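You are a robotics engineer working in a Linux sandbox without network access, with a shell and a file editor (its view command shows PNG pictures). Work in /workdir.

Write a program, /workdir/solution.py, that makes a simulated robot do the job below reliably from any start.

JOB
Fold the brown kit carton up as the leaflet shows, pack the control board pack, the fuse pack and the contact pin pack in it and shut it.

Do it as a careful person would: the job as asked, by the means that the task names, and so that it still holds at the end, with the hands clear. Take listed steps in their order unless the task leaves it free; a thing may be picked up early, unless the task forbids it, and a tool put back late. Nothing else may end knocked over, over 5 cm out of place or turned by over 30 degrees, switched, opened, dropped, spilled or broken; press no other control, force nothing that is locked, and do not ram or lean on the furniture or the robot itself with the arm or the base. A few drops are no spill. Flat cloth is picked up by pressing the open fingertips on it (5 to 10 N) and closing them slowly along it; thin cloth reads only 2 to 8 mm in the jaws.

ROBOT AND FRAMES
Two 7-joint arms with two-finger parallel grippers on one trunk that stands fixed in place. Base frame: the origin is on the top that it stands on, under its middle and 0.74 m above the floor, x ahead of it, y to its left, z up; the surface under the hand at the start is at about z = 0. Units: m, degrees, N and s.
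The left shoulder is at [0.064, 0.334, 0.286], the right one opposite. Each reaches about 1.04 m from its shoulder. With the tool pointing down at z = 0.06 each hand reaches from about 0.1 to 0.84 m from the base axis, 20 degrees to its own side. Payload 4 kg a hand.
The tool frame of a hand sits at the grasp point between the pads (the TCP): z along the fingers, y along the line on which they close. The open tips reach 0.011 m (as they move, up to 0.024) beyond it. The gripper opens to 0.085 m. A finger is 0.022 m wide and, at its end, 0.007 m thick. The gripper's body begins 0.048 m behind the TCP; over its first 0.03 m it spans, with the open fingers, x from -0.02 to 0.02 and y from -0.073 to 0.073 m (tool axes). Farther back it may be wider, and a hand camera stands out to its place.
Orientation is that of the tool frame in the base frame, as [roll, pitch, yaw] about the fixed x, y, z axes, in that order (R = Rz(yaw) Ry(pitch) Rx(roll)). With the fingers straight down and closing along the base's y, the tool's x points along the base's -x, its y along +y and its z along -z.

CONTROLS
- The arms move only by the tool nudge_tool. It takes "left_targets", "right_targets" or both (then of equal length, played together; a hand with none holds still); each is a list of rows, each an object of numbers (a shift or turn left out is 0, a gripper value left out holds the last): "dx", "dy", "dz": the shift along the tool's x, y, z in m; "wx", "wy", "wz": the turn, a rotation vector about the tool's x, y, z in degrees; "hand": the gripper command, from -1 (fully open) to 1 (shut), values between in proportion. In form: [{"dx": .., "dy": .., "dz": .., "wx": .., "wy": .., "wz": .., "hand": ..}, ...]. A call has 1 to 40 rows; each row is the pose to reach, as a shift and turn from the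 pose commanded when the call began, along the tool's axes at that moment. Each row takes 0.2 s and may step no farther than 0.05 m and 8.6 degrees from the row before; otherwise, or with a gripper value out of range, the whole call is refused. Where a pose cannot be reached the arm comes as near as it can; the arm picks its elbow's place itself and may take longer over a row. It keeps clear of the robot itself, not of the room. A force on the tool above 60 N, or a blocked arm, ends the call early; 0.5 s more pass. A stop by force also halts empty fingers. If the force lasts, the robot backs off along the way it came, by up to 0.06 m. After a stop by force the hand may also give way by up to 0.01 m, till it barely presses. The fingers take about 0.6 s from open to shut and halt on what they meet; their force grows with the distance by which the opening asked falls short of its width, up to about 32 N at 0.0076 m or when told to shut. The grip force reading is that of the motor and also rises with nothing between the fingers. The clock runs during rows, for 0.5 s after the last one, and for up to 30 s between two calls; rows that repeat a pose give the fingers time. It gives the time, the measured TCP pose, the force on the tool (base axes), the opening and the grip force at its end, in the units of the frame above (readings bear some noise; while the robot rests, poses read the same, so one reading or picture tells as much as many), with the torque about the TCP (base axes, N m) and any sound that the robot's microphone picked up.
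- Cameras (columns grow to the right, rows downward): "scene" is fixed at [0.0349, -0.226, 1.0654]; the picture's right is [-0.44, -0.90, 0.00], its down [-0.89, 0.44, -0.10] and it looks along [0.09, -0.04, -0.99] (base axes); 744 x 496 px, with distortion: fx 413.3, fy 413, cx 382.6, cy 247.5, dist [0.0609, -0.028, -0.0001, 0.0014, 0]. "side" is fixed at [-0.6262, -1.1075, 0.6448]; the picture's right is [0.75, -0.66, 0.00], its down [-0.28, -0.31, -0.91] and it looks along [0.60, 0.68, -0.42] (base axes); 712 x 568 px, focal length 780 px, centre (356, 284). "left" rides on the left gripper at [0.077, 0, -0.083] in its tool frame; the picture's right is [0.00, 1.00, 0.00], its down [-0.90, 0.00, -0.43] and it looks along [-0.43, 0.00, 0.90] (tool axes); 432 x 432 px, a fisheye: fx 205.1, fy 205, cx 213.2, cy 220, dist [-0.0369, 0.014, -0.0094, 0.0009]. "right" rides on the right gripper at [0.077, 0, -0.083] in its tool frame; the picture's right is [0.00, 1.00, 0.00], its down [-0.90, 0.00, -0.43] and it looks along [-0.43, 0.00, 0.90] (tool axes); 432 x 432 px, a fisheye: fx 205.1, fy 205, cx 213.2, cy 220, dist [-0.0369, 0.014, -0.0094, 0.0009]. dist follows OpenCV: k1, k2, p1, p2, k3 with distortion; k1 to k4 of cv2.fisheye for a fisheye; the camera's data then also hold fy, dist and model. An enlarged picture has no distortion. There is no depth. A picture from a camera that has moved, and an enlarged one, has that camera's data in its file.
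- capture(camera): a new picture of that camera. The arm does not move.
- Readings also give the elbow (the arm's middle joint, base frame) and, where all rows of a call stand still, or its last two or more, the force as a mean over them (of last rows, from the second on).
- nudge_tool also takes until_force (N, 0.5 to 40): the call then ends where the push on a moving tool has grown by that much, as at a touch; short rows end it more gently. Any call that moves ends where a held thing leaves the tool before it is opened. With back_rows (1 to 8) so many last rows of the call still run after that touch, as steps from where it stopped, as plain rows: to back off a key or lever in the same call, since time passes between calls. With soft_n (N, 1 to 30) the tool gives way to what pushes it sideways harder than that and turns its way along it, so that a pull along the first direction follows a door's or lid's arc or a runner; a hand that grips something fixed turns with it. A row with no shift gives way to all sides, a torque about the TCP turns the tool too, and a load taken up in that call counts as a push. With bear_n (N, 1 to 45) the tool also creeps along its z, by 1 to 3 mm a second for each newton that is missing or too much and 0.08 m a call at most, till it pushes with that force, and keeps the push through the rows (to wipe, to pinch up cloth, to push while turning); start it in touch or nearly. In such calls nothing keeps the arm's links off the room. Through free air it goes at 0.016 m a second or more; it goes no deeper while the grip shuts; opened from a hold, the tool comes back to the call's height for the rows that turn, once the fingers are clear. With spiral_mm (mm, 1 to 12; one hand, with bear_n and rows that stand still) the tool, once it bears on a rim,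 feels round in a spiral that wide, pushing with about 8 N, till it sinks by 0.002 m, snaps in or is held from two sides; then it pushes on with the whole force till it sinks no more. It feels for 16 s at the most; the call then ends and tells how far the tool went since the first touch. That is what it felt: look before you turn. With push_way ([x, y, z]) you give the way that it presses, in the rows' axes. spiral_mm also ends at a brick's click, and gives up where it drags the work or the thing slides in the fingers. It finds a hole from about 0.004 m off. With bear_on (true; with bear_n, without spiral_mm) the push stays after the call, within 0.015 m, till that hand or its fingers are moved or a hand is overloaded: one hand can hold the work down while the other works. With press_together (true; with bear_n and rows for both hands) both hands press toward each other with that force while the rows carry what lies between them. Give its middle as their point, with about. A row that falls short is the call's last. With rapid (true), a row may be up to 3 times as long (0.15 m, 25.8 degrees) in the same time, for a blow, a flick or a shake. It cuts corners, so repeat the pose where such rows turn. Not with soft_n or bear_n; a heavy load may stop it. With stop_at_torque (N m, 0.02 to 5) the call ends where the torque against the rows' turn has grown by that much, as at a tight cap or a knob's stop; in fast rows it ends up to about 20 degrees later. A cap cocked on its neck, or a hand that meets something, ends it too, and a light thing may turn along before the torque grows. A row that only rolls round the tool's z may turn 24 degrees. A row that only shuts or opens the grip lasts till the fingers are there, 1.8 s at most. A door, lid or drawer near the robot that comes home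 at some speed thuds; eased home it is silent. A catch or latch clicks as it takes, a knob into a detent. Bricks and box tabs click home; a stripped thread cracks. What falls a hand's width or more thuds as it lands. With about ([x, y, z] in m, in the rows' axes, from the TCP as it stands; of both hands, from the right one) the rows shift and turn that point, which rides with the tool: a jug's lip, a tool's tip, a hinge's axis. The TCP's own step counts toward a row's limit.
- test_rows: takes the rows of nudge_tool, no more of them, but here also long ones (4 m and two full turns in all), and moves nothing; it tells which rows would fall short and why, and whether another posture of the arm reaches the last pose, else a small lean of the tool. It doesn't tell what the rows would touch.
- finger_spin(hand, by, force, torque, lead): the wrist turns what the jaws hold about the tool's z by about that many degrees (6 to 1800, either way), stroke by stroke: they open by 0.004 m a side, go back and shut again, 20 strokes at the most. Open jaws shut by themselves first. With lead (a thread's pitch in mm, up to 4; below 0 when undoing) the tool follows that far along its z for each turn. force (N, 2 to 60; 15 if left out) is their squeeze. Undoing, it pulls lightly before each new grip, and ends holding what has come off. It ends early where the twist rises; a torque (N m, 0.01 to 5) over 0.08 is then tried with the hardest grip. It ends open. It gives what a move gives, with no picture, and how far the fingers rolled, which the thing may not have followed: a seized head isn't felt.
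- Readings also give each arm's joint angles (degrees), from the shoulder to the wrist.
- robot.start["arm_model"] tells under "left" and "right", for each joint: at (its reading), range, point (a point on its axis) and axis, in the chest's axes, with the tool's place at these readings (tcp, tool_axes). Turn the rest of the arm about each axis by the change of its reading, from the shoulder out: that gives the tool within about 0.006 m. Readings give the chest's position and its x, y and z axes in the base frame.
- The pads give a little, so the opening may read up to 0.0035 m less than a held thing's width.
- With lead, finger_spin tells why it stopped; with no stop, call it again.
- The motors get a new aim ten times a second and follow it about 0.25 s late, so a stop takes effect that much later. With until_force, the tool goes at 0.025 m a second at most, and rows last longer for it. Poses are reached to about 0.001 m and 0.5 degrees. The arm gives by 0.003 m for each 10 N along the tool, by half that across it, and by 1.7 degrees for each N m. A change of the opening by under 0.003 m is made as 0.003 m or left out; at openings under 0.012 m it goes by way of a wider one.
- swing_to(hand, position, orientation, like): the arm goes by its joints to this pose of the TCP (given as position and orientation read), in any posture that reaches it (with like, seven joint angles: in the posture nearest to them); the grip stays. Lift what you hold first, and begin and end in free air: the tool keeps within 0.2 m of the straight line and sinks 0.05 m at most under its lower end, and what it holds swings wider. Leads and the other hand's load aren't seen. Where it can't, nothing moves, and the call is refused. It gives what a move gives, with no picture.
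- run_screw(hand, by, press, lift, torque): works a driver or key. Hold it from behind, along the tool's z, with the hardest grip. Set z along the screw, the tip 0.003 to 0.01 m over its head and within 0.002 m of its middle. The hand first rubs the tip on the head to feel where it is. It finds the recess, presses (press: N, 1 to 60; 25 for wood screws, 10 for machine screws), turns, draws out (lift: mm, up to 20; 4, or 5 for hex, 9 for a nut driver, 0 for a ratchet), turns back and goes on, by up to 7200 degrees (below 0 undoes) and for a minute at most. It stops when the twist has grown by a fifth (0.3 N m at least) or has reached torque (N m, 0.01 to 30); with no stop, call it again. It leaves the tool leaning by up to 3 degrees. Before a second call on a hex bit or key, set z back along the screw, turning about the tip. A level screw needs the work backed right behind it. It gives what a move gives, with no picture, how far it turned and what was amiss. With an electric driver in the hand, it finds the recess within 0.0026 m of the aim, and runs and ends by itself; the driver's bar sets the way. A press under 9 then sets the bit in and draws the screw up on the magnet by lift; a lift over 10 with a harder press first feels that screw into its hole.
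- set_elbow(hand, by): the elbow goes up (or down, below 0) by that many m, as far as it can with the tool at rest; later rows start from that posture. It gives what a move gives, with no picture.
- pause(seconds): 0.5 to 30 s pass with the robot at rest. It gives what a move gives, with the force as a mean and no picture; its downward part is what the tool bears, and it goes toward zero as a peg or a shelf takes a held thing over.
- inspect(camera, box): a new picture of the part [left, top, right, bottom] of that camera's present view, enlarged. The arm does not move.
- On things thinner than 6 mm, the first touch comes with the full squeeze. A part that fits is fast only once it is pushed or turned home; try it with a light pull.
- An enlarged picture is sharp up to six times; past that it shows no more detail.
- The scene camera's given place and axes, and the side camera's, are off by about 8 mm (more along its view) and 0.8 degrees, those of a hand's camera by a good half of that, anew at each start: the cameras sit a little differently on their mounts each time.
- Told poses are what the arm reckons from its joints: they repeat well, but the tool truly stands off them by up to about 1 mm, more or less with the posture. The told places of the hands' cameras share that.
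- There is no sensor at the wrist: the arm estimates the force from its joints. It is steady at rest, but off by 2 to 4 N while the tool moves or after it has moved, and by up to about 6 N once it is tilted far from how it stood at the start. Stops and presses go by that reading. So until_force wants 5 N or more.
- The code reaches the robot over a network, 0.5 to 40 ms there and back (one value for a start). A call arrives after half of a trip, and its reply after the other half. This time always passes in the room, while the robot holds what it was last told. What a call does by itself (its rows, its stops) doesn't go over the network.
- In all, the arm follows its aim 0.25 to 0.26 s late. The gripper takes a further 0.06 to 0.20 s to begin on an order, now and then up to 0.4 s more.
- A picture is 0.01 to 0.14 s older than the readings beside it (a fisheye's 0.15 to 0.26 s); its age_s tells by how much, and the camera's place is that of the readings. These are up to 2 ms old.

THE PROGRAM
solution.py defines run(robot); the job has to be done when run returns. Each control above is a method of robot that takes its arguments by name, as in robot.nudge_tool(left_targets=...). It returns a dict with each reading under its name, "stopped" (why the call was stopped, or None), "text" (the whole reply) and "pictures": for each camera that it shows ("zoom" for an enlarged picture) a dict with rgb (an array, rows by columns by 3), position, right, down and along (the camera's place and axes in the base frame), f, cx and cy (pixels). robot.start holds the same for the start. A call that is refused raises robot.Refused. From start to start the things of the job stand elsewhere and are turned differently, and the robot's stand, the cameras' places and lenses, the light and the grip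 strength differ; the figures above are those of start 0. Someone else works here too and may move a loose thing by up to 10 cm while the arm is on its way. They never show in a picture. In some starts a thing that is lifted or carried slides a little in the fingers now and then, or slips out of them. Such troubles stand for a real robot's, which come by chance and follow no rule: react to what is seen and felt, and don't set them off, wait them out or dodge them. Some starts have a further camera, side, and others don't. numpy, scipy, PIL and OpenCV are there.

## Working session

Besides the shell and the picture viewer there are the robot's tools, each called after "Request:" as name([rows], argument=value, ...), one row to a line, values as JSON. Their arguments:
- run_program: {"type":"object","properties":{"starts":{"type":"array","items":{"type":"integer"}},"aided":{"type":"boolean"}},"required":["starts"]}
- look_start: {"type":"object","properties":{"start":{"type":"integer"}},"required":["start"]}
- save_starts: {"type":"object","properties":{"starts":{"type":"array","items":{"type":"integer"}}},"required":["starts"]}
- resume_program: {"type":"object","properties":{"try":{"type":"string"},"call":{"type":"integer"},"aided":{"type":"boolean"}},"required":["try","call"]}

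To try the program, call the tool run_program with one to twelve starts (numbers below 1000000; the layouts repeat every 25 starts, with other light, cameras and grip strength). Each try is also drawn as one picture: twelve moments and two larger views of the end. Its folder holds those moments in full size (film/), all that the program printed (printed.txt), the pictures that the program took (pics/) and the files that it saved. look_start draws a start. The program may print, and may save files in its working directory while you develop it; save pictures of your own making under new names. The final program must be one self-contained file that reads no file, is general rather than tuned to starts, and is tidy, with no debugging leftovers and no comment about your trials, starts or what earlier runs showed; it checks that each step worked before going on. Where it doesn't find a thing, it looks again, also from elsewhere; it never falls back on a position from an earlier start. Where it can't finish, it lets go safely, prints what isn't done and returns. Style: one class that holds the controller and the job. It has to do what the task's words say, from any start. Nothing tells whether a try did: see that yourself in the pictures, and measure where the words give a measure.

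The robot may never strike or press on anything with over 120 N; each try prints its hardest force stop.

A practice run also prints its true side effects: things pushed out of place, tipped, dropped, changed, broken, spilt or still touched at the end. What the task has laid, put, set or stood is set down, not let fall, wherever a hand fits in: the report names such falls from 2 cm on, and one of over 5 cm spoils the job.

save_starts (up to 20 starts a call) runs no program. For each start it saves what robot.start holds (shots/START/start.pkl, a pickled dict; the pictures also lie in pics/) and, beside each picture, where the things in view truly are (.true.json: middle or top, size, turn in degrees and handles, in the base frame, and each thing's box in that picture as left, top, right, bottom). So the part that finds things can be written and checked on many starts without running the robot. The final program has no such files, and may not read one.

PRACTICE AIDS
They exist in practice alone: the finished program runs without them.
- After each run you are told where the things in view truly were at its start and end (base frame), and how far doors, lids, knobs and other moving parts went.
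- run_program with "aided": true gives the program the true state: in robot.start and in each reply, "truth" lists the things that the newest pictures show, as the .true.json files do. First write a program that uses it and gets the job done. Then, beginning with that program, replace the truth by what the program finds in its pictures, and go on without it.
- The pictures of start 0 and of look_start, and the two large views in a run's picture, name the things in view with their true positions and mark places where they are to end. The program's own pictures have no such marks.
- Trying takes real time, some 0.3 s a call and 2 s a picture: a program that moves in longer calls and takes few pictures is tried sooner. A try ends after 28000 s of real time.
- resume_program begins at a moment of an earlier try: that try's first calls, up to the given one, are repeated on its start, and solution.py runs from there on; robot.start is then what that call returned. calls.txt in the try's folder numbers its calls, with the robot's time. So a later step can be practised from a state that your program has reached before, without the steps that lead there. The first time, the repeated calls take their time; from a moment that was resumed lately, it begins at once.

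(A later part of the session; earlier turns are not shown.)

```bash
cd /workdir; ls; ls dev; wc -l dev/p*.py dev/foot_dev.py
```

```text
__pycache__
dev
pics
runs
shots
solution.py
start0
blank.png
col.py
common.py
e1.py
ed.py
fake.py
foot_dev.py
kin.py
lf.py
lg.sh
lib0.py
log.sh
logs.sh
maps.py
mk.sh
mp.py
p0_head.py
p1_motion.py
p2_vision.py
p3_job.py
pk.py
pk2.py
pv.py
rec.py
rp.py
s1.png
s2.png
sheet.py
st.py
stats.py
sw.py
t.py
t0.py
t2.py
t3.py
tt.py
v1.py
v2.py
v3.py
v4.py
w1.py
w2.py
why.py
zs.py
   296 dev/p0_head.py
   410 dev/p1_motion.py
   398 dev/p2_vision.py
   884 dev/p3_job.py
    17 dev/pk.py
    10 dev/pk2.py
     9 dev/pv.py
   146 dev/foot_dev.py
  2170 total
```

```bash
cd /workdir/dev; cat p0_head.py; sed -n 1,330p p1_motion.py
```

```text
"""Folds the kit carton up as its leaflet shows, packs the three packs in it and shuts it."""
import re
from collections import namedtuple
from functools import partial
from itertools import product

import cv2
import numpy as np
from scipy.optimize import least_squares
from scipy.spatial import cKDTree
from scipy.spatial.transform import Rotation

HANDS = ("left", "right")
OTHER = {"left": "right", "right": "left"}
UP = np.array([0.0, 0.0, 1.0])
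WIDE = 0.085                                    # full opening of a gripper
FINGER_WIDTH, FINGER_THICK = 0.022, 0.007
CARD = 0.003                                    # thickness of the card
FAIR = 4.0                                      # plans that cost less keep well clear of limits and things
KINDS = UNKNOWN, TABLE, BROWN, WHITE, BY_ARM, PINK, GREEN, BLUE = range(8)   # what a pixel shows


def _both_halves(half):
    return half + [(-u, v) for u, v in reversed(half)]


def _blank():
    """The flat blank in mm; u runs across it, v from the front wall to the lid.

    For each panel: its parent, a point of its crease, the way from the crease outward, its outline.
    """
    def strip(parent, way, half):
        return parent, (0, half[0][1]), (0, way), _both_halves(half)

    panels = {
        "floor": (None, (0, 0), (0, 1), _both_halves([(91.5, -76.7), (91.5, 76.7)])),
        "front": strip("floor", -1, [(93, -76.7), (93, -124.7)]),
        "rim": strip("front", -1, [(88.7, -124.7), (88.7, -131.2)]),
        "inner": strip("rim", -1, [(88.5, -131.2), (85.7, -176.2), (68, -176.2), (66, -179.5),
                                   (35, -179.5), (33, -176.2)]),
        "back": strip("floor", 1, [(91.5, 76.7), (91.5, 124.5)]),
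        "lid": strip("back", 1, [(87.3, 124.5), (87.3, 267.6)]),
        "flap": strip("lid", 1, [(82, 267.6), (70.7, 307)]),
    }
    for sign, end in ((1, "far"), (-1, "near")):
        for name, parent, crease, way, outline in (
            ("side", "floor", (91.5, 0), (1, 0), [(91.5, -73.5), (139.5, -73.5), (139.5, 73.5), (91.5, 73.5)]),
            ("front ear", end + " side", (116, -73.3), (0, -1),
             [(94.6, -73.3), (137.5, -73.3), (137.5, -111.5), (127.5, -131.7), (94.6, -131.7)]),
            ("back ear", end + " side", (116, 73.3), (0, 1),
             [(94.6, 73.3), (137.5, 73.3), (137.5, 107.5), (127.5, 127.5), (94.6, 127.5)]),
            ("wing", "lid", (87, 210), (1, 0),
             [(87, 131), (95, 132.5), (103, 138), (112, 148), (120, 160), (127, 175), (127, 245.5), (87, 260)]),
        ):
            panels[f"{end} {name}"] = (parent, (sign * crease[0], crease[1]), (sign * way[0], way[1]),
                                       [(sign * u, v) for u, v in outline])
    return panels


Panel = namedtuple("Panel", "parent crease way outline")
PANELS = {name: Panel(parent, np.array([*crease, 0.0]) / 1000, np.array([*way, 0.0]),
                      np.array([(u, v, 0.0) for u, v in outline]) / 1000)
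          for name, (parent, crease, way, outline) in _blank().items()}

# The packs in the order of packing: colour; length, width and height; where each goes in the carton (u, v);
# and whether it lies there with its length across, in which case it is gripped by its ends.
Pack = namedtuple("Pack", "kind size place across")
PACKS = {"control board pack": Pack(GREEN, (0.085, 0.056, 0.020), (-0.035, -0.013), False),
         "fuse pack": Pack(PINK, (0.060, 0.040, 0.018), (0.033, 0.045), True),
         "contact pin pack": Pack(BLUE, (0.065, 0.036, 0.018), (0.037, -0.020), False)}
LEAFLET = np.array([(0, -0.21, 0), (0, 0.21, 0), (0.135, 0.21, 0.265), (0.135, -0.21, 0.265)])   # its leaning face
LEAFLET_DEPTH = 0.193

CELL = 0.005                                    # the map of the table
MAP = np.stack(np.meshgrid(np.arange(-0.4, 0.7, CELL), np.arange(-0.9, 0.9, CELL), 0.0, indexing="ij"), -1)[:, :, 0]

# Balls round a hand, in its tool frame: x, y, z, radius, and the share of the opening that adds to y.
HAND_BALLS = np.array(
    [(0, s * y, z, r, s * k) for s in (1, -1) for y, z, r, k in
     ((0.004, 0.010, 0.012, 0.5), (0.008, -0.012, 0.014, 0.5), (0.020, -0.036, 0.020, 0.4), (0.040, -0.062, 0.022, 0.15))]
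    + [(0, 0, -0.075, 0.038, 0), (0, 0, -0.12, 0.042, 0), (0, 0, -0.17, 0.044, 0), (0, 0, -0.215, 0.044, 0),
       (0, 0, -0.26, 0.046, 0), (0.082, 0, -0.092, 0.022, 0), (-0.05, 0, -0.066, 0.02, 0), (-0.05, 0, -0.095, 0.02, 0),
       (0.055, 0.025, -0.16, 0.026, 0), (0.055, -0.025, -0.16, 0.026, 0),
       (0.02, 0, 0.008, 0.03, 0), (-0.02, 0, 0.008, 0.03, 0)])
FINGER_BALLS, LOAD_BALLS = [0, 1, 4, 5], [len(HAND_BALLS) - 2, len(HAND_BALLS) - 1]
ARM_BALLS = [(1, 3, k) for k in (0.3, 0.48, 0.66, 0.84, 1.0)] + [(3, 5, k) for k in (0.2, 0.4, 0.6, 0.8, 1.0)]
RADII = np.r_[HAND_BALLS[:, 3], [0.05] * len(ARM_BALLS)]
KEEP_OFF = np.r_[HAND_BALLS[:, 3], [0.085] * 5, [0.05] * 5]      # the radii between one arm and the other

Step = namedtuple("Step", "pose width")                  # a tool pose and the opening that goes with it
Stroke = namedtuple("Stroke", "steps pace hold", defaults=[0])   # steps played in one go, then a rest in s
Move = namedtuple("Move", "hand steps cost tag")         # one way to do a stroke
Plan = namedtuple("Plan", "move joints balls cost")      # that way, with the arm's postures along it
# A two-handed step: the ways to do it, the ways to hold the carton meanwhile, the panels that it moves,
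# and whether the carton is held by its rim.
Work = namedtuple("Work", "moves pins moving by_rim", defaults=[(), False])
# A fold: its crease, the works that can make it, how one is played, the angles that it leaves, the least that will do.
Fold = namedtuple("Fold", "name works play after least")
# A picture: the camera's name, pose and lens; each pixel's colour and kind.
View = namedtuple("View", "camera pose lens colours kinds")
LID = ("back", "lid", "flap", "far wing", "near wing")
FRONT = ("front", "rim", "inner")


class Stuck(Exception):
    """A step of the job cannot be done."""


def unit(v):
    v = np.asarray(v, float)
    return v / np.linalg.norm(v, axis=-1, keepdims=True)


def turn(axis, degrees):
    x, y, z = axis
    cross = np.array([[0, -z, y], [z, 0, -x], [-y, x, 0]]) / np.sqrt(x * x + y * y + z * z)
    return np.eye(3) + np.sin(np.radians(degrees)) * cross + (1 - np.cos(np.radians(degrees))) * cross @ cross


def frame(axes, origin):
    pose = np.eye(4)
    pose[:3, :3], pose[:3, 3] = axes, origin
    return pose


def apply(pose, points):
    return np.asarray(points, float) @ pose[:3, :3].T + pose[:3, 3]


def moved(step, shift):
    return Step(frame(step.pose[:3, :3], step.pose[:3, 3] + shift), step.width)


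def tool_axes(closing, lean=(0, 0, 0)):
    """Fingers down and closing along `closing`; then the wrist leans along `lean`, by its length in degrees."""
    y = unit(closing)
    axes = np.column_stack([np.cross(y, -UP), y, -UP])
    size = np.linalg.norm(lean)
    return turn(np.cross(UP, lean), size) @ axes if size > 1e-9 else axes


def tip_length(width):
    """How far the fingertips reach beyond the TCP at this opening."""
    return 0.024 - 0.057 * (1 - np.sqrt(1 - (width / 0.114 - 0.087) ** 2))


def tip_at(point, axes, width=0.0):
    return Step(frame(axes, np.asarray(point) - tip_length(width) * axes[:, 2]), width)


def tip_of(step):
    return apply(step.pose, (0, 0, tip_length(step.width)))


def tip_corner(axes, toward):
    """From the middle of the shut fingertips to their edge or corner that reaches farthest that way."""
    share = np.clip(unit(toward) @ axes[:, :2] / 0.05, -1, 1)
    return axes[:, :2] @ (share * (FINGER_WIDTH / 2, FINGER_THICK))


def open_tip(axes, finger, toward):
    """From the middle between the wide open fingertips to the point of the one on the `finger` side
    that reaches farthest that way."""
    side = np.sign(axes[:, 1] @ finger)
    corners = np.array([(x, side * (WIDE / 2 + y), z) for x in (-0.01, 0.01) for y, z in ((0, 0), (0.007, 0), (0.0115, -0.003))]) @ axes.T
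    reach = corners @ unit(toward)
    return corners[reach > reach.max() - 0.0005].mean(0)


def hand_balls(pose, width, loaded=False):
    """Middles of the balls that enclose a hand, for any array of poses."""
    width = np.broadcast_to(width, pose.shape[:-2])[..., None]
    local = np.broadcast_to(HAND_BALLS[:, :3], pose.shape[:-2] + (len(HAND_BALLS), 3)).copy()
    local[..., 1] += width * HAND_BALLS[:, 4]
    local[..., FINGER_BALLS, 2] += tip_length(width) - 0.024
    if not loaded:
        local[..., LOAD_BALLS, :] = (0, 0, -0.12)
    return local @ np.swapaxes(pose[..., :3, :3], -1, -2) + pose[..., None, :3, 3]


def hand_gap(steps, points):
    """Least gap between a hand at any of these steps and the points."""
    balls = hand_balls(np.array([step.pose for step in steps]), np.array([step.width for step in steps]))
    return (np.linalg.norm(balls[:, :, None] - points, axis=-1).min(-1, initial=1) - HAND_BALLS[:, 3]).min()


def move_of(hand, strokes, cost):
    strokes = [Stroke(*stroke) for stroke in strokes]
    return Move(hand, [step for stroke in strokes for step in stroke.steps], cost, strokes)


def steps_between(a, b, length, degrees=7.0):
    """Even steps from a to b (without a), with the fingertips on a straight line."""
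    spin = Rotation.from_matrix(a.pose[:3, :3].T @ b.pose[:3, :3]).as_rotvec()
    start, end = tip_of(a), tip_of(b)
    count = int(max(np.linalg.norm(end - start) / length, np.degrees(np.linalg.norm(spin)) / degrees) - 1e-6) + 1
    return [tip_at(start + k * (end - start), a.pose[:3, :3] @ Rotation.from_rotvec(k * spin).as_matrix(),
                   a.width + k * (b.width - a.width)) for k in np.arange(1, count + 1) / count]


def key_steps(steps, count):
    """So many of the steps, in their order; each takes the tool and the wrist farthest from those picked before."""
    poses = np.array([step.pose for step in steps])
    marks = np.concatenate([poses[:, :3, 3], poses[:, :3, 3] - 0.3 * poses[:, :3, 2]], axis=1)
    gaps, picked = np.linalg.norm(marks[:, None] - marks, axis=-1), [0]
    while len(picked) < count:
        picked.append(gaps[picked].min(0).argmax())
    return [steps[k] for k in sorted(picked)]


def on_table(x, y, yaw):
    return frame(turn(UP, yaw), (x, y, 0))


def shifted(pose, x, y, yaw):
    """A pose turned about its own origin and shifted, both in the plane of the table."""
    return frame(turn(UP, yaw) @ pose[:3, :3], pose[:3, 3] + (x, y, 0))


def turn_between(a, b):
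    spin = b[:3, :3] @ a[:3, :3].T
    return np.degrees(np.arctan2(spin[1, 0], spin[0, 0]))


def apart(a, b, lever=0.15):
    """How far two poses on the table differ, in m; a turn counts with this lever."""
    return max(np.linalg.norm((a - b)[:2, 3]), lever * np.radians(abs(turn_between(a, b))))


def toward(a, b, share):
    return shifted(a, *(share * (b - a)[:2, 3]), share * turn_between(a, b))


def poses_between(a, b, count):
    return [toward(a, b, share) for share in np.linspace(0, 1, count)]


def panel_pose(name, angles):
    """Takes a panel's points in the flat blank to where they are with the creases at these angles."""
    panel = PANELS[name]
    if panel.parent is None:
        return np.eye(4)
    fold = turn((panel.way[1], -panel.way[0], 0), angles.get(name, 0.0))
    return panel_pose(panel.parent, angles) @ frame(fold, panel.crease - fold @ panel.crease)


def rectangle(length, width, height):
    return np.array([(1, 1, 2), (-1, 1, 2), (-1, -1, 2), (1, -1, 2)]) * (length, width, height) / 2


def border(outline, pitch):
    """Points about `pitch` apart round an outline."""
    return np.concatenate([np.linspace(a, b, int(np.linalg.norm(b - a) / pitch) + 1, endpoint=False)
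                           for a, b in zip(outline, np.roll(outline, -1, axis=0))])


def fill(outline, pitch):
    """Points about `pitch` apart over a flat convex outline."""
    middle = np.mean(outline, axis=0)
    rings = int(np.linalg.norm(outline - middle, axis=1).max() / pitch) + 1
    return np.concatenate([middle[None]] + [border(middle + k * (outline - middle), pitch) for k in np.arange(1, rings + 1) / rings])


def cells(points):
    """The map's cells under these points."""
    index = np.round((np.asarray(points)[..., :2] - MAP[0, 0, :2]) / CELL).astype(int)
    return tuple(np.moveaxis(np.clip(index, 0, np.array(MAP.shape[:2]) - 1), -1, 0))


def distance_in(area):
    """For each cell of the map, how far it lies inside the area."""
    return CELL * cv2.distanceTransform(area.astype(np.uint8), cv2.DIST_L2, 5)


def distance_to(points):
    """For each cell of the map, how far it lies from the nearest of the points."""
    area = np.ones(MAP.shape[:2], bool)
    area[cells(points)] = False
    return distance_in(area)


def sample(picture, pixels):
    pixels = np.clip(pixels, -9, 9999).astype(np.float32)
    if picture.dtype == np.float32:
        return cv2.remap(picture, pixels, None, cv2.INTER_LINEAR)
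    column, row = np.moveaxis(np.round(pixels).astype(int), -1, 0)
    inside = (row >= 0) & (row < picture.shape[0]) & (column >= 0) & (column < picture.shape[1])
    return picture[row * inside, column * inside] * inside


OUTLINES = {name: border(panel.outline, 0.007) for name, panel in PANELS.items()}
SURFACES = {name: fill(panel.outline, 0.014) for name, panel in PANELS.items()}
LEAFLET_BASE = fill(np.array([*LEAFLET[:2], (LEAFLET_DEPTH, 0.21, 0), (LEAFLET_DEPTH, -0.21, 0)]), 0.015)
LEAFLET_POINTS = np.concatenate([fill(LEAFLET, 0.015), LEAFLET_BASE])


class CartonPacker:
    def __init__(self, robot):
        self.robot = robot
        self.state = robot.start
        self.sounds = []
        self.aim = {hand: self.measured(hand) for hand in HANDS}
        self.arms = {hand: self.read_arm(hand) for hand in HANDS}
        self.mounts = self.mount_balls()
        self.random = np.random.default_rng(0)
        self.pinning = None          # (hand, spot on the blank) while a hand pins the carton down
        self.setbacks = 0            # how often the present fold has not taken; each time a good grip counts for more
        self.carrying = None         # the hand that holds a pack
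        self.carton = frame(np.eye(3), CARD / 2 * UP)    # from the blank's (u, v, up) to the base frame
        self.planned = self.carton   # where the carton was when the present moves were planned
        self.angles = dict.fromkeys(PANELS, 0.0)         # crease angles in degrees
        self.leaflet = self.leaflet_home = on_table(9, 9, 0)     # the pose of the leaflet's foot, now and at the start
        self.clutter = np.zeros((0, 3))                  # points on other things that lie around
        self.packs = {}              # the pose of each loose pack that has been found
        self.packed = {}             # the pose, in the carton, of each pack that is in its place
        self.casts = {}              # each camera's colour cast
        self.camera_errors = {camera: np.zeros(6) for camera in ("scene", *HANDS)}
        self.wall = (UP, 9.0)        # the way to the room's wall, and how far off it is
< truncated lines 319-369 >
..."wz", "hand"), map(float, values)))

    def grip(self, hand, width):
        step = Step(self.aim[hand].pose, width)
        self.note(self.robot.nudge_tool(**{hand + "_targets": [self.row(hand, step)]}))
        self.aim[hand] = step

    def swing(self, hand, joints):
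        pose = self.forward(hand, joints)[0]
        try:
            reply = self.note(self.robot.swing_to(
                hand=hand, position=pose[:3, 3].tolist(), like=np.degrees(joints).tolist(),
                orientation=Rotation.from_matrix(pose[:3, :3]).as_euler("xyz", degrees=True).tolist()))
        except self.robot.Refused:
            return False
        self.aim[hand] = Step(self.measured(hand).pose if reply["stopped"] else pose, self.aim[hand].width)
        return not reply["stopped"] and np.abs(self.joints(hand) - joints).max() < 0.25

    # ------------------------------------------------------------------ kinematics

    def read_arm(self, hand):
        model, chest = self.robot.start["arm_model"][hand], np.array(self.robot.start["chest position"])
        axes = unit(model["axis"])
        cross = np.array([np.cross(axis, -np.eye(3)) for axis in axes])
        low, high = np.radians(model["range"]).T
        return dict(at=np.radians(model["at"]), low=low, high=high, axes=axes, cross=cross, cross2=cross @ cross,
                    points=np.array(model["point"]) + chest,
                    tool=frame(np.array(model["tool_axes"]).T, np.array(model["tcp"]) + chest))

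    def forward(self, hand, joints):
        """The tool's pose, and a point and the axis of each joint, for any array of postures."""
        arm = self.arms[hand]
        change = (joints - arm["at"])[..., None, None]
        turns = np.eye(3) + np.sin(change) * arm["cross"] + (1 - np.cos(change)) * arm["cross2"]
        shape = joints.shape[:-1]
        axes, shift = np.broadcast_to(np.eye(3), shape + (3, 3)), np.zeros(shape + (3,))
        points, ways = [], []
        for k in range(7):
            points.append(axes @ arm["points"][k] + shift)
            ways.append(axes @ arm["axes"][k])
            axes = axes @ turns[..., k, :, :]
            shift = points[-1] - axes @ arm["points"][k]
        pose = np.zeros(shape + (4, 4))
        pose[..., :3, :] = axes @ arm["tool"][:3]
        pose[..., :3, 3] += shift
        pose[..., 3, 3] = 1
        return pose, np.stack(points, -2), np.stack(ways, -2)

    def inverse(self, hand, joints, goals, rounds):
        """Damped least squares from these postures to these poses: the postures, and what each still misses."""
        arm = self.arms[hand]
        for k in range(rounds + 1):
            pose, points, ways = self.forward(hand, joints)
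            spin = np.cross(pose[:, :3, :3], goals[:, :3, :3], axis=1).sum(2) / 2
            miss = np.concatenate([goals[:, :3, 3] - pose[:, :3, 3], 0.3 * spin], axis=1)
            if k == rounds:
                return joints, np.linalg.norm(miss, axis=1)
            effect = np.concatenate([np.cross(ways, pose[:, None, :3, 3] - points), 0.3 * ways], axis=2)
            change = (effect @ np.linalg.solve(effect.transpose(0, 2, 1) @ effect + 1e-4 * np.eye(6), miss[..., None]))[..., 0]
            change *= np.minimum(1, 0.5 / (np.abs(change).max(axis=1, keepdims=True) + 1e-9))
            joints = np.clip(joints + change, arm["low"], arm["high"])

    def first_guesses(self, hand, poses):
        """For each pose a few elbow-up postures that nearly reach it, worked out for an arm without offsets."""
        def about(axis, angles):
            return Rotation.from_rotvec(angles.reshape(-1, 1) * np.eye(3)[axis]).as_matrix().reshape(*angles.shape, 3, 3)

        upright, points, ways = self.forward(hand, np.zeros(7))
        upper, fore, tool = np.diff([*points[[1, 3, 5], 2], upright[2, 3]])
        signs = np.sign(ways.sum(1))
        target = (poses[:, :3, 3] - tool * poses[:, :3, 2] - (*points[0, :2], points[1, 2]))[:, None]
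        elbow = np.arccos(np.clip(((target ** 2).sum(-1) - upper ** 2 - fore ** 2) / (2 * upper * fore), -1, 1))
        elbow, swivel = np.broadcast_arrays(elbow, np.radians([-44, -20, 0, 20, 44]))
        x, y, z = fore * np.sin(elbow) * np.cos(swivel), fore * np.sin(elbow) * np.sin(swivel), upper + fore * np.cos(elbow)
        slope = np.arccos(np.clip(target[..., 2] / np.hypot(x, z), -1, 1))
        base = np.arctan2(target[..., 1], target[..., 0]) - np.arctan2(y, np.hypot(x, z) * np.sin(slope))
        shoulder = slope - np.arctan2(x, z)
        forearm = about(2, base) @ about(1, shoulder) @ about(2, swivel) @ about(1, elbow)
        rest = np.swapaxes(forearm, -1, -2) @ (poses[:, :3, :3] @ upright[:3, :3].T)[:, None]
        twist = np.arctan(rest[..., 1, 2] / (rest[..., 0, 2] + 1e-9))
        rest = about(2, -twist) @ rest
        joints = np.stack([base, shoulder, swivel, elbow, twist, np.arctan2(rest[..., 0, 2], rest[..., 2, 2]),
                           np.arctan2(rest[..., 1, 0], rest[..., 1, 1])], -1)
        return signs * ((joints + np.pi) % (2 * np.pi) - np.pi)

    # ------------------------------------------------------------------ clearance

    def mount_balls(self):
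        """The robot's fixed parts as balls (x, y, z, radius): the camera mast and the feet of the arms."""
        mast = [(0, 0, 0.02, 0.05), (0, 0, 0.045, 0.048), (-0.17, 0, 0.8, 0.11)]
        mast += [(x, 0, 0.095, 0.027) for x in (-0.07, -0.04, 0, 0.025, 0.047)]
        mast += [(-0.26 * (z - 0.1), 0, z, 0.024) for z in np.arange(0.12, 0.75, 0.035)]
        feet = [(*self.arms[hand]["points"][0, :2], z, 0.066 if z < 0.2 else 0.08) for hand in HANDS for z in np.arange(0.02, 0.31, 0.04)]
        return np.array(mast + feet)

    def carton_points(self, pose=None, without=(), angles=None):
        pose = self.carton if pose is None else pose
        return np.concatenate([apply(pose @ panel_pose(name, angles or self.angles), SURFACES[name])
                               for name in PANELS if name not in without] + [np.zeros((0, 3))])

    def pack_points(self, name):
        pose = self.packs[name] if name in self.packs else self.carton @ self.packed[name]
        return apply(pose, fill(rectangle(*PACKS[name].size), 0.012))

    def update_obstacles(self, without=()):
        nowhere, things = [(9, 9, 9)], [self.pack_points(name) for name in (*self.packs, *self.packed) if name not in without]
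        things += [apply(self.leaflet, LEAFLET_POINTS)] * ("leaflet" not in without)
        self.fixed = cKDTree(np.concatenate([nowhere, self.clutter, *things]))
        card = self.carton_points(without=without)
        self.card = cKDTree(np.concatenate([nowhere, card[card[:, 2] > 0.008]]))

    def balls(self, hand, joints, width):
        """Middles of the balls that enclose the arm, for any array of postures."""
        pose, points, _ = self.forward(hand, joints)
        on_arm = np.stack([(1 - k) * points[..., a, :] + k * points[..., b, :] for a, b, k in ARM_BALLS], -2)
        return np.concatenate([hand_balls(pose, width, self.carrying == hand), on_arm], -2)

    def balls_now(self, hand):
        return self.balls(hand, self.joints(hand), self.aim[hand].width)

    def clearance(self, balls, slack=None, touching=True):
        """Least gap to the room, the carton and the robot's fixed parts.

        With a slack the fingers may touch the table, and unless told otherwise the carton;
        the rest of the hand may then come so much nearer to both.
        """
        flat = balls.reshape(-1, 3)
        shape = balls.shape[:-1]
        card = self.card.query(flat, distance_upper_bound=0.085)[0].reshape(shape) - RADII
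        table = balls[..., 2] - RADII
        if slack is not None:
            table[..., FINGER_BALLS] = 1
        if slack and touching:
            card[..., FINGER_BALLS] = 1
        card = np.minimum(card, table) + (slack or 0)
        fixed = np.minimum(self.fixed.query(flat, distance_upper_bound=0.085)[0], self.wall[1] - flat @ self.wall[0]).reshape(shape) - RADII
        near = flat[:, 0] < 0.21
        square = (flat[near] ** 2).sum(1)[:, None] + (self.mounts[:, :3] ** 2).sum(1) - 2 * flat[near] @ self.mounts[:, :3].T
        mounts = np.full(len(flat), 0.09)
        mounts[near] = (np.sqrt(np.abs(square)) - self.mounts[:, 3]).min(1)
        mounts = mounts.reshape(shape) - RADII
        mounts[..., len(HAND_BALLS)] = 1
        return np.minimum(np.minimum(card, fixed), mounts).min(-1)

    @staticmethod
    def gap(balls, others):
        """Least gap between an arm in any array of postures and all the `others`, which are the other arm's balls."""
        others = np.reshape(others, (-1, len(RADII), 3))
        low, high = balls.reshape(-1, 3).min(0) - 0.2, balls.reshape(-1, 3).max(0) + 0.2
        keep = np.ones(others.shape[:2], bool)
        keep[1:] = (np.diff(np.floor(others / 0.012), axis=0) != 0).any(-1)
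        keep &= ((others > low) & (others < high)).all(-1)
        radii, others = np.broadcast_to(KEEP_OFF, keep.shape)[keep].astype(np.float32), others[keep].astype(np.float32)
        flat = balls.reshape(-1, 3).astype(np.float32)
        square = flat @ (-2 * others.T)
        square += (others ** 2).sum(-1)
        square += (flat ** 2).sum(-1)[:, None] + np.float32(1e-6)
        nearest = (np.sqrt(square, out=square) - radii).min(-1, initial=0.2)
        return (nearest.reshape(balls.shape[:-1]) - KEEP_OFF).min(-1)

    # ------------------------------------------------------------------ planning

    def plans(self, moves, slack=0.012, touching=True, samples=12):
        """Those of the moves that an arm can follow, with a posture for each, the best first."""
        found = []
        for hand in HANDS:
            own = [move for move in moves if move.hand == hand]
            if not own:
                continue
            arm, count = self.arms[hand], min(samples, max(len(move.steps) for move in own))
            picks = [key_steps(move.steps, count) for move in own]
            poses = np.array([[step.pose for step in steps] for steps in picks])
            widths = np.array([[step.width for step in steps] for steps in picks])
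            guesses = self.first_guesses(hand, poses[:, 0])
            which = np.repeat(np.arange(len(own)), guesses.shape[1])
            track = guesses.reshape(-1, 1, 7)
            good = ((track > arm["low"]) & (track < arm["high"])).all((1, 2))
            track, which = track[good], which[good]
            for k in range(count):
                if not len(which):
                    break
                joints, miss = self.inverse(hand, track[:, -1], poses[which, k], 4 if k else 3)
                room = np.minimum(joints - arm["low"], arm["high"] - joints).min(1)
                good = (miss < 0.002) & (room > np.radians(3))
                track, which = np.concatenate([track, joints[:, None]], axis=1)[good], which[good]
            if not len(which):
                continue
            track = track[:, 1:]
            balls = self.balls(hand, track, widths[which])
            free = self.clearance(balls, slack, touching).min(1)
            room = np.degrees(np.minimum(track - arm["low"], arm["high"] - track).min((1, 2)))
            cost = (np.array([own[k].cost for k in which]) + 2 * np.clip(1 - room / 15, 0, 1) ** 2
                    + 3 * np.clip(1 - free / 0.03, 0, 1) ** 2 + 0.15 * np.abs(np.diff(track, axis=1)).max(2).sum(1)
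                    + 0.1 * np.abs(track[:, 0] - self.joints(hand)).max(1)
                    + 0.3 * np.abs(track[:, :, 2]).max(1) ** 2 + 0.2 * np.abs(track[:, :, 4]).max(1) ** 2)
            kept = {}
            for k in np.argsort(cost):
                alike = kept.setdefault(which[k], [])
                if free[k] > 0.003 and len(alike) < 3 and all(np.abs(track[k, 0] - other).max() > 0.3 for other in alike):
                    alike.append(track[k, 0])
                    found.append(Plan(own[which[k]], track[k], balls[k], cost[k]))
        return sorted(found, key=lambda plan: plan.cost)

    def lone_plans(self, moves, slack=0.012):
        """Plans for one hand, which leave the other arm room to stand upright."""
        upright = {hand: self.balls(hand, np.zeros(7), 0.0) for hand in HANDS}
        return [plan for plan in self.plans(moves, slack) if self.gap(plan.balls, upright[OTHER[plan.move.hand]]).min() > 0.02]

    def best_beside(self, plans, hand, others, limit=np.inf):
        """The best of this hand's plans while the other arm takes these postures: (cost, plan)."""
        plans, best = [plan for plan in plans if plan.move.hand == hand], (limit, None)
        for first in range(0, len(plans), 60):
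            batch = plans[first:first + 60]
            if batch[0].cost >= best[0]:
                break
            balls = np.array([plan.balls for plan in batch])
            gap = self.gap(balls, others).min(1)
            costs = np.where(gap > 0.012, 3 * np.clip(1 - gap / 0.05, 0, 1) ** 2, np.inf) + [plan.cost for plan in batch]
            if costs.min() < best[0]:
                best = (costs.min(), batch[int(costs.argmin())])
        return best

    def best_pair(self, firsts, seconds):
        """The best two plans that the two arms can carry out side by side: (cost, first, second)."""
        best = (np.inf, None, None)
        for hand in HANDS:
            for first in [plan for plan in firsts if plan.move.hand == hand][:16]:
                cost, second = self.best_beside(seconds, OTHER[hand], first.balls, best[0] - first.cost)
                if second:
                    best = (cost + first.cost, first, second)
        return best

    def route(self, hand, goal, width, direct, ceiling=None):
        """Postures to swing through to the goal, clear of everything; None if there are none.

        Given a ceiling, the load stays under it, and over places from which it could be picked up again.
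        """
        arm, start, others = self.arms[hand], self.joints(hand), self.balls_now(OTHER[hand])

        def free(joints):
            balls = self.balls(hand, joints, width)
            gaps, load = [self.clearance(balls), self.gap(balls, others) - 0.01], balls[..., LOAD_BALLS, :].mean(-2)
            if ceiling:
                gaps += [self.inland[cells(load)] - 0.005, self.open[cells(load)] - 0.005, ceiling - load[..., 2]]
            return np.stack(gaps, -1)

        def least(joints, end, at_end):
            way = np.abs(joints - end).max(-1, keepdims=True)
            return np.minimum(at_end + 0.3 * way, np.maximum(at_end, 0) + 0.04 * way)

        def clear(a, b):
            joints = a[..., None, :] + np.linspace(0, 1, 17)[:, None] * (b - a)[..., None, :]
            need = np.minimum(0.025, np.minimum(least(joints, start, at_start), least(joints, goal, at_goal)))
            return (free(joints) > need).all((-2, -1))

        at_start, at_goal = free(np.array([start, goal])) - 0.004
        if at_goal[1] < -0.004:
            return None
```

```bash
cd /workdir/dev; sed -n 1,80p p1_motion.py | head -80; echo ......; sed -n 330,410p p1_motion.py
```

```text
class CartonPacker:
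    def __init__(self, robot):
        self.robot = robot
        self.state = robot.start
        self.sounds = []
        self.aim = {hand: self.measured(hand) for hand in HANDS}
        self.arms = {hand: self.read_arm(hand) for hand in HANDS}
        self.mounts = self.mount_balls()
        self.random = np.random.default_rng(0)
        self.pinning = None          # (hand, spot on the blank) while a hand pins the carton down
        self.setbacks = 0            # how often the present fold has not taken; each time a good grip counts for more
        self.carrying = None         # the hand that holds a pack
        self.carton = frame(np.eye(3), CARD / 2 * UP)    # from the blank's (u, v, up) to the base frame
        self.planned = self.carton   # where the carton was when the present moves were planned
        self.angles = dict.fromkeys(PANELS, 0.0)         # crease angles in degrees
        self.leaflet = self.leaflet_home = on_table(9, 9, 0)     # the pose of the leaflet's foot, now and at the start
        self.clutter = np.zeros((0, 3))                  # points on other things that lie around
        self.packs = {}              # the pose of each loose pack that has been found
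        self.packed = {}             # the pose, in the carton, of each pack that is in its place
        self.casts = {}              # each camera's colour cast
        self.camera_errors = {camera: np.zeros(6) for camera in ("scene", *HANDS)}
        self.wall = (UP, 9.0)        # the way to the room's wall, and how far off it is
        self.inland = self.open = np.zeros(MAP.shape[:2])   # how far a place is from the table's edge, and from things
        self.update_obstacles()

    # ------------------------------------------------------------------ readings and plain moves

    def note(self, reply):
        self.state = reply
        self.sounds += [line for line in reply["text"].splitlines() if "click" in line]
        return reply

    def measured(self, hand):
        axes = Rotation.from_euler("xyz", self.state[hand + "_orientation"], degrees=True).as_matrix()
        return Step(frame(axes, self.state[hand + "_position"]), min(WIDE, self.state[hand + "_grip_width"]))

    def joints(self, hand):
        return np.radians(self.state[hand + "_joint angles"])

    def lag(self, hand):
        """How far the tool stands off its aim, which tells what pushes on it."""
        return self.measured(hand).pose[:3, 3] - self.aim[hand].pose[:3, 3]

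    def play(self, paths, pace=0.02, **options):
        """Moves the hands through their steps, `pace` m a row at most. Tells whether all were reached."""
        rows = {}
        for hand, steps in paths.items():
            rows[hand] = [row for a, b in zip([self.aim[hand], *steps], steps) for row in steps_between(a, b, pace)]
        first, count = 0, max(map(len, rows.values()))
        while first < count:
            batch = {hand: [steps[min(k, len(steps) - 1)] for k in range(first, min(count, first + 40))]
                     for hand, steps in rows.items()}
            targets = {hand + "_targets": [self.row(hand, step) for step in steps] for hand, steps in batch.items()}
            reply = self.note(self.robot.nudge_tool(**targets, **options))
            short = bool(reply["stopped"]) or "out of reach" in reply["text"]
            for hand, steps in batch.items():
                self.aim[hand] = Step(self.measured(hand).pose, steps[-1].width) if short else steps[-1]
            card_slid = re.search(r"stopped in row (\d+).*held thing left", reply["text"])
            if card_slid and not self.carrying:
                done = first + int(card_slid[1])
                for hand, steps in rows.items():
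                    self.aim[hand] = Step(self.aim[hand].pose, steps[min(done, len(steps)) - 1].width)
                return done >= count or self.play({hand: steps[min(done, len(steps) - 1):] for hand, steps in rows.items()}, pace, **options)
            if short:
                return False
            first += 40
        return True

    def row(self, hand, step):
        change = np.linalg.inv(self.aim[hand].pose) @ step.pose
        spin = Rotation.from_matrix(change[:3, :3]).as_rotvec(degrees=True)
        values = (*change[:3, 3], *spin, np.clip(1 - 2 * step.width / WIDE, -1, 1))
        return dict(zip(("dx", "dy", "dz", "wx", "wy", "wz", "hand"), map(float, values)))

    def grip(self, hand, width):
        step = Step(self.aim[hand].pose, width)
        self.note(self.robot.nudge_tool(**{hand + "_targets": [self.row(hand, step)]}))
        self.aim[hand] = step

    def swing(self, hand, joints):
......
            return None
        if direct and clear(start, goal):
            return [goal]
        trees = [[start]], [[goal]]          # the ways found so far from either end
        between, bias = np.linspace(start, goal, 60), np.array([0, 0.5, 0, 0.3, 0, 0, 0]) * (not ceiling)
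        if ceiling:
            between[::3, 1:6], between[1::3, 1:6] = np.radians([(25, 0, 135, 0, 38), (12, 0, 130, 0, 55)])      # the arm drawn in
        for spread in (0.08, 0.15, 0.3) * 5 if ceiling else (0.15, 0.3, 0.5) * 4:
            seeds = [self.random.choice([way[-1] for way in ways], 40) for ways in trees] + [between]
            vias = np.concatenate(seeds) + spread * (self.random.normal(size=(140, 7)) - bias)
            vias = np.clip(vias, arm["low"] + 0.1, arm["high"] - 0.1)
            vias, links = vias[free(vias).min(-1) > 0.02], []
            for ways in trees if len(vias) else ():
                ends = np.array([way[-1] for way in ways])
                nearest = np.linalg.norm(vias[:, None] - ends, axis=-1).argmin(1)
                links.append({k: [*ways[nearest[k]], vias[k]] for k in np.flatnonzero(clear(ends[nearest], vias))})
                ways += links[-1].values()
            whole = [way[:-1] + links[1][k][::-1] for k, way in links[0].items() if k in links[1]] if links else []
            if whole:
                way = min(whole, key=lambda way: np.abs(np.diff(way, axis=0)).max(1).sum())
                for k in range(len(way) - 2, 0 if direct else 1, -1):
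                    way = way[:k] + way[k + int(clear(way[k - 1], way[k + 1])):]
                return way[1:]
        return None

    def travel(self, hand, goal, width=None):
        """Brings the arm to a posture through free air. Tells whether it got there."""
        width = self.aim[hand].width if width is None else width
        for attempt in range(3):
            if np.abs(goal - self.joints(hand)).max() < 0.02:
                break
            find = partial(self.route, hand, goal, max(width, self.aim[hand].width) if width else 0.0, not attempt)
            route = self.carrying == hand and (find(ceiling=0.2) or find(ceiling=0.32)) or find()
            if route is None:
                return False
            if not width and self.aim[hand].width:
                self.grip(hand, 0.0)
            if all(self.swing_in_parts(hand, joints) for joints in route):
                break
        else:
            return False
        if abs(width - self.aim[hand].width) > 1e-4:
            self.grip(hand, width)
        return True

    def swing_in_parts(self, hand, goal):
        """Short swings keep to the straight way between the postures."""
        start = self.joints(hand)
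        parts = int(np.abs((goal - start) * (1, 1, 1, 1, 0.5, 0.7, 0.2)).max() / 0.7) + 1
        return all(self.swing(hand, joints) for joints in np.linspace(start, goal, parts + 1)[1:])

    def park(self, hand, *others):
        """Takes the arm up and out to its own side, clear of the other arm's coming postures."""
        postures = np.radians([(bearing, shoulder, 0, elbow, 0, 180 - shoulder - elbow, 0)
                               for bearing in (-10, -35, -60, -90, 15) for shoulder, elbow in ((10, 85), (0, 80))])
        postures[:, 6] = self.joints(hand)[6]
        balls = self.balls(hand, postures, self.aim[hand].width)
        room = np.minimum(self.clearance(balls), self.gap(balls, [self.balls_now(OTHER[hand]), *(one for more in others for one in more)]) - 0.05)
        order = np.argsort(np.abs(postures - self.joints(hand)).max(1) + 50 * np.clip(0.03 - room, 0, None))
        return any(self.travel(hand, postures[k]) for k in order[:4])

    def make_way(self, plan):
        """Moves the other arm aside if it stands where this plan's arm has to work."""
        other = OTHER[plan.move.hand]
        if self.gap(plan.balls, self.balls_now(other)).min() < 0.05:
            self.park(other, plan.balls)

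    def take_up(self, *plans):
        """Brings each plan's arm to its first posture, moving an arm that is in the way aside."""
        def arrive(plan):
            return self.travel(plan.move.hand, plan.joints[0], plan.move.steps[0].width)

        if all(arrive(plan) for plan in plans) or all(arrive(plan) for plan in plans[::-1]):
            return
        for plan in plans:
            other = OTHER[plan.move.hand]
            if (not self.pinning or self.pinning[0] != other) and self.park(other, plan.balls[:1]):
                if arrive(plan) and all(arrive(rest) for rest in plans):
                    return
        raise Stuck("an arm finds no free way to its work")
```

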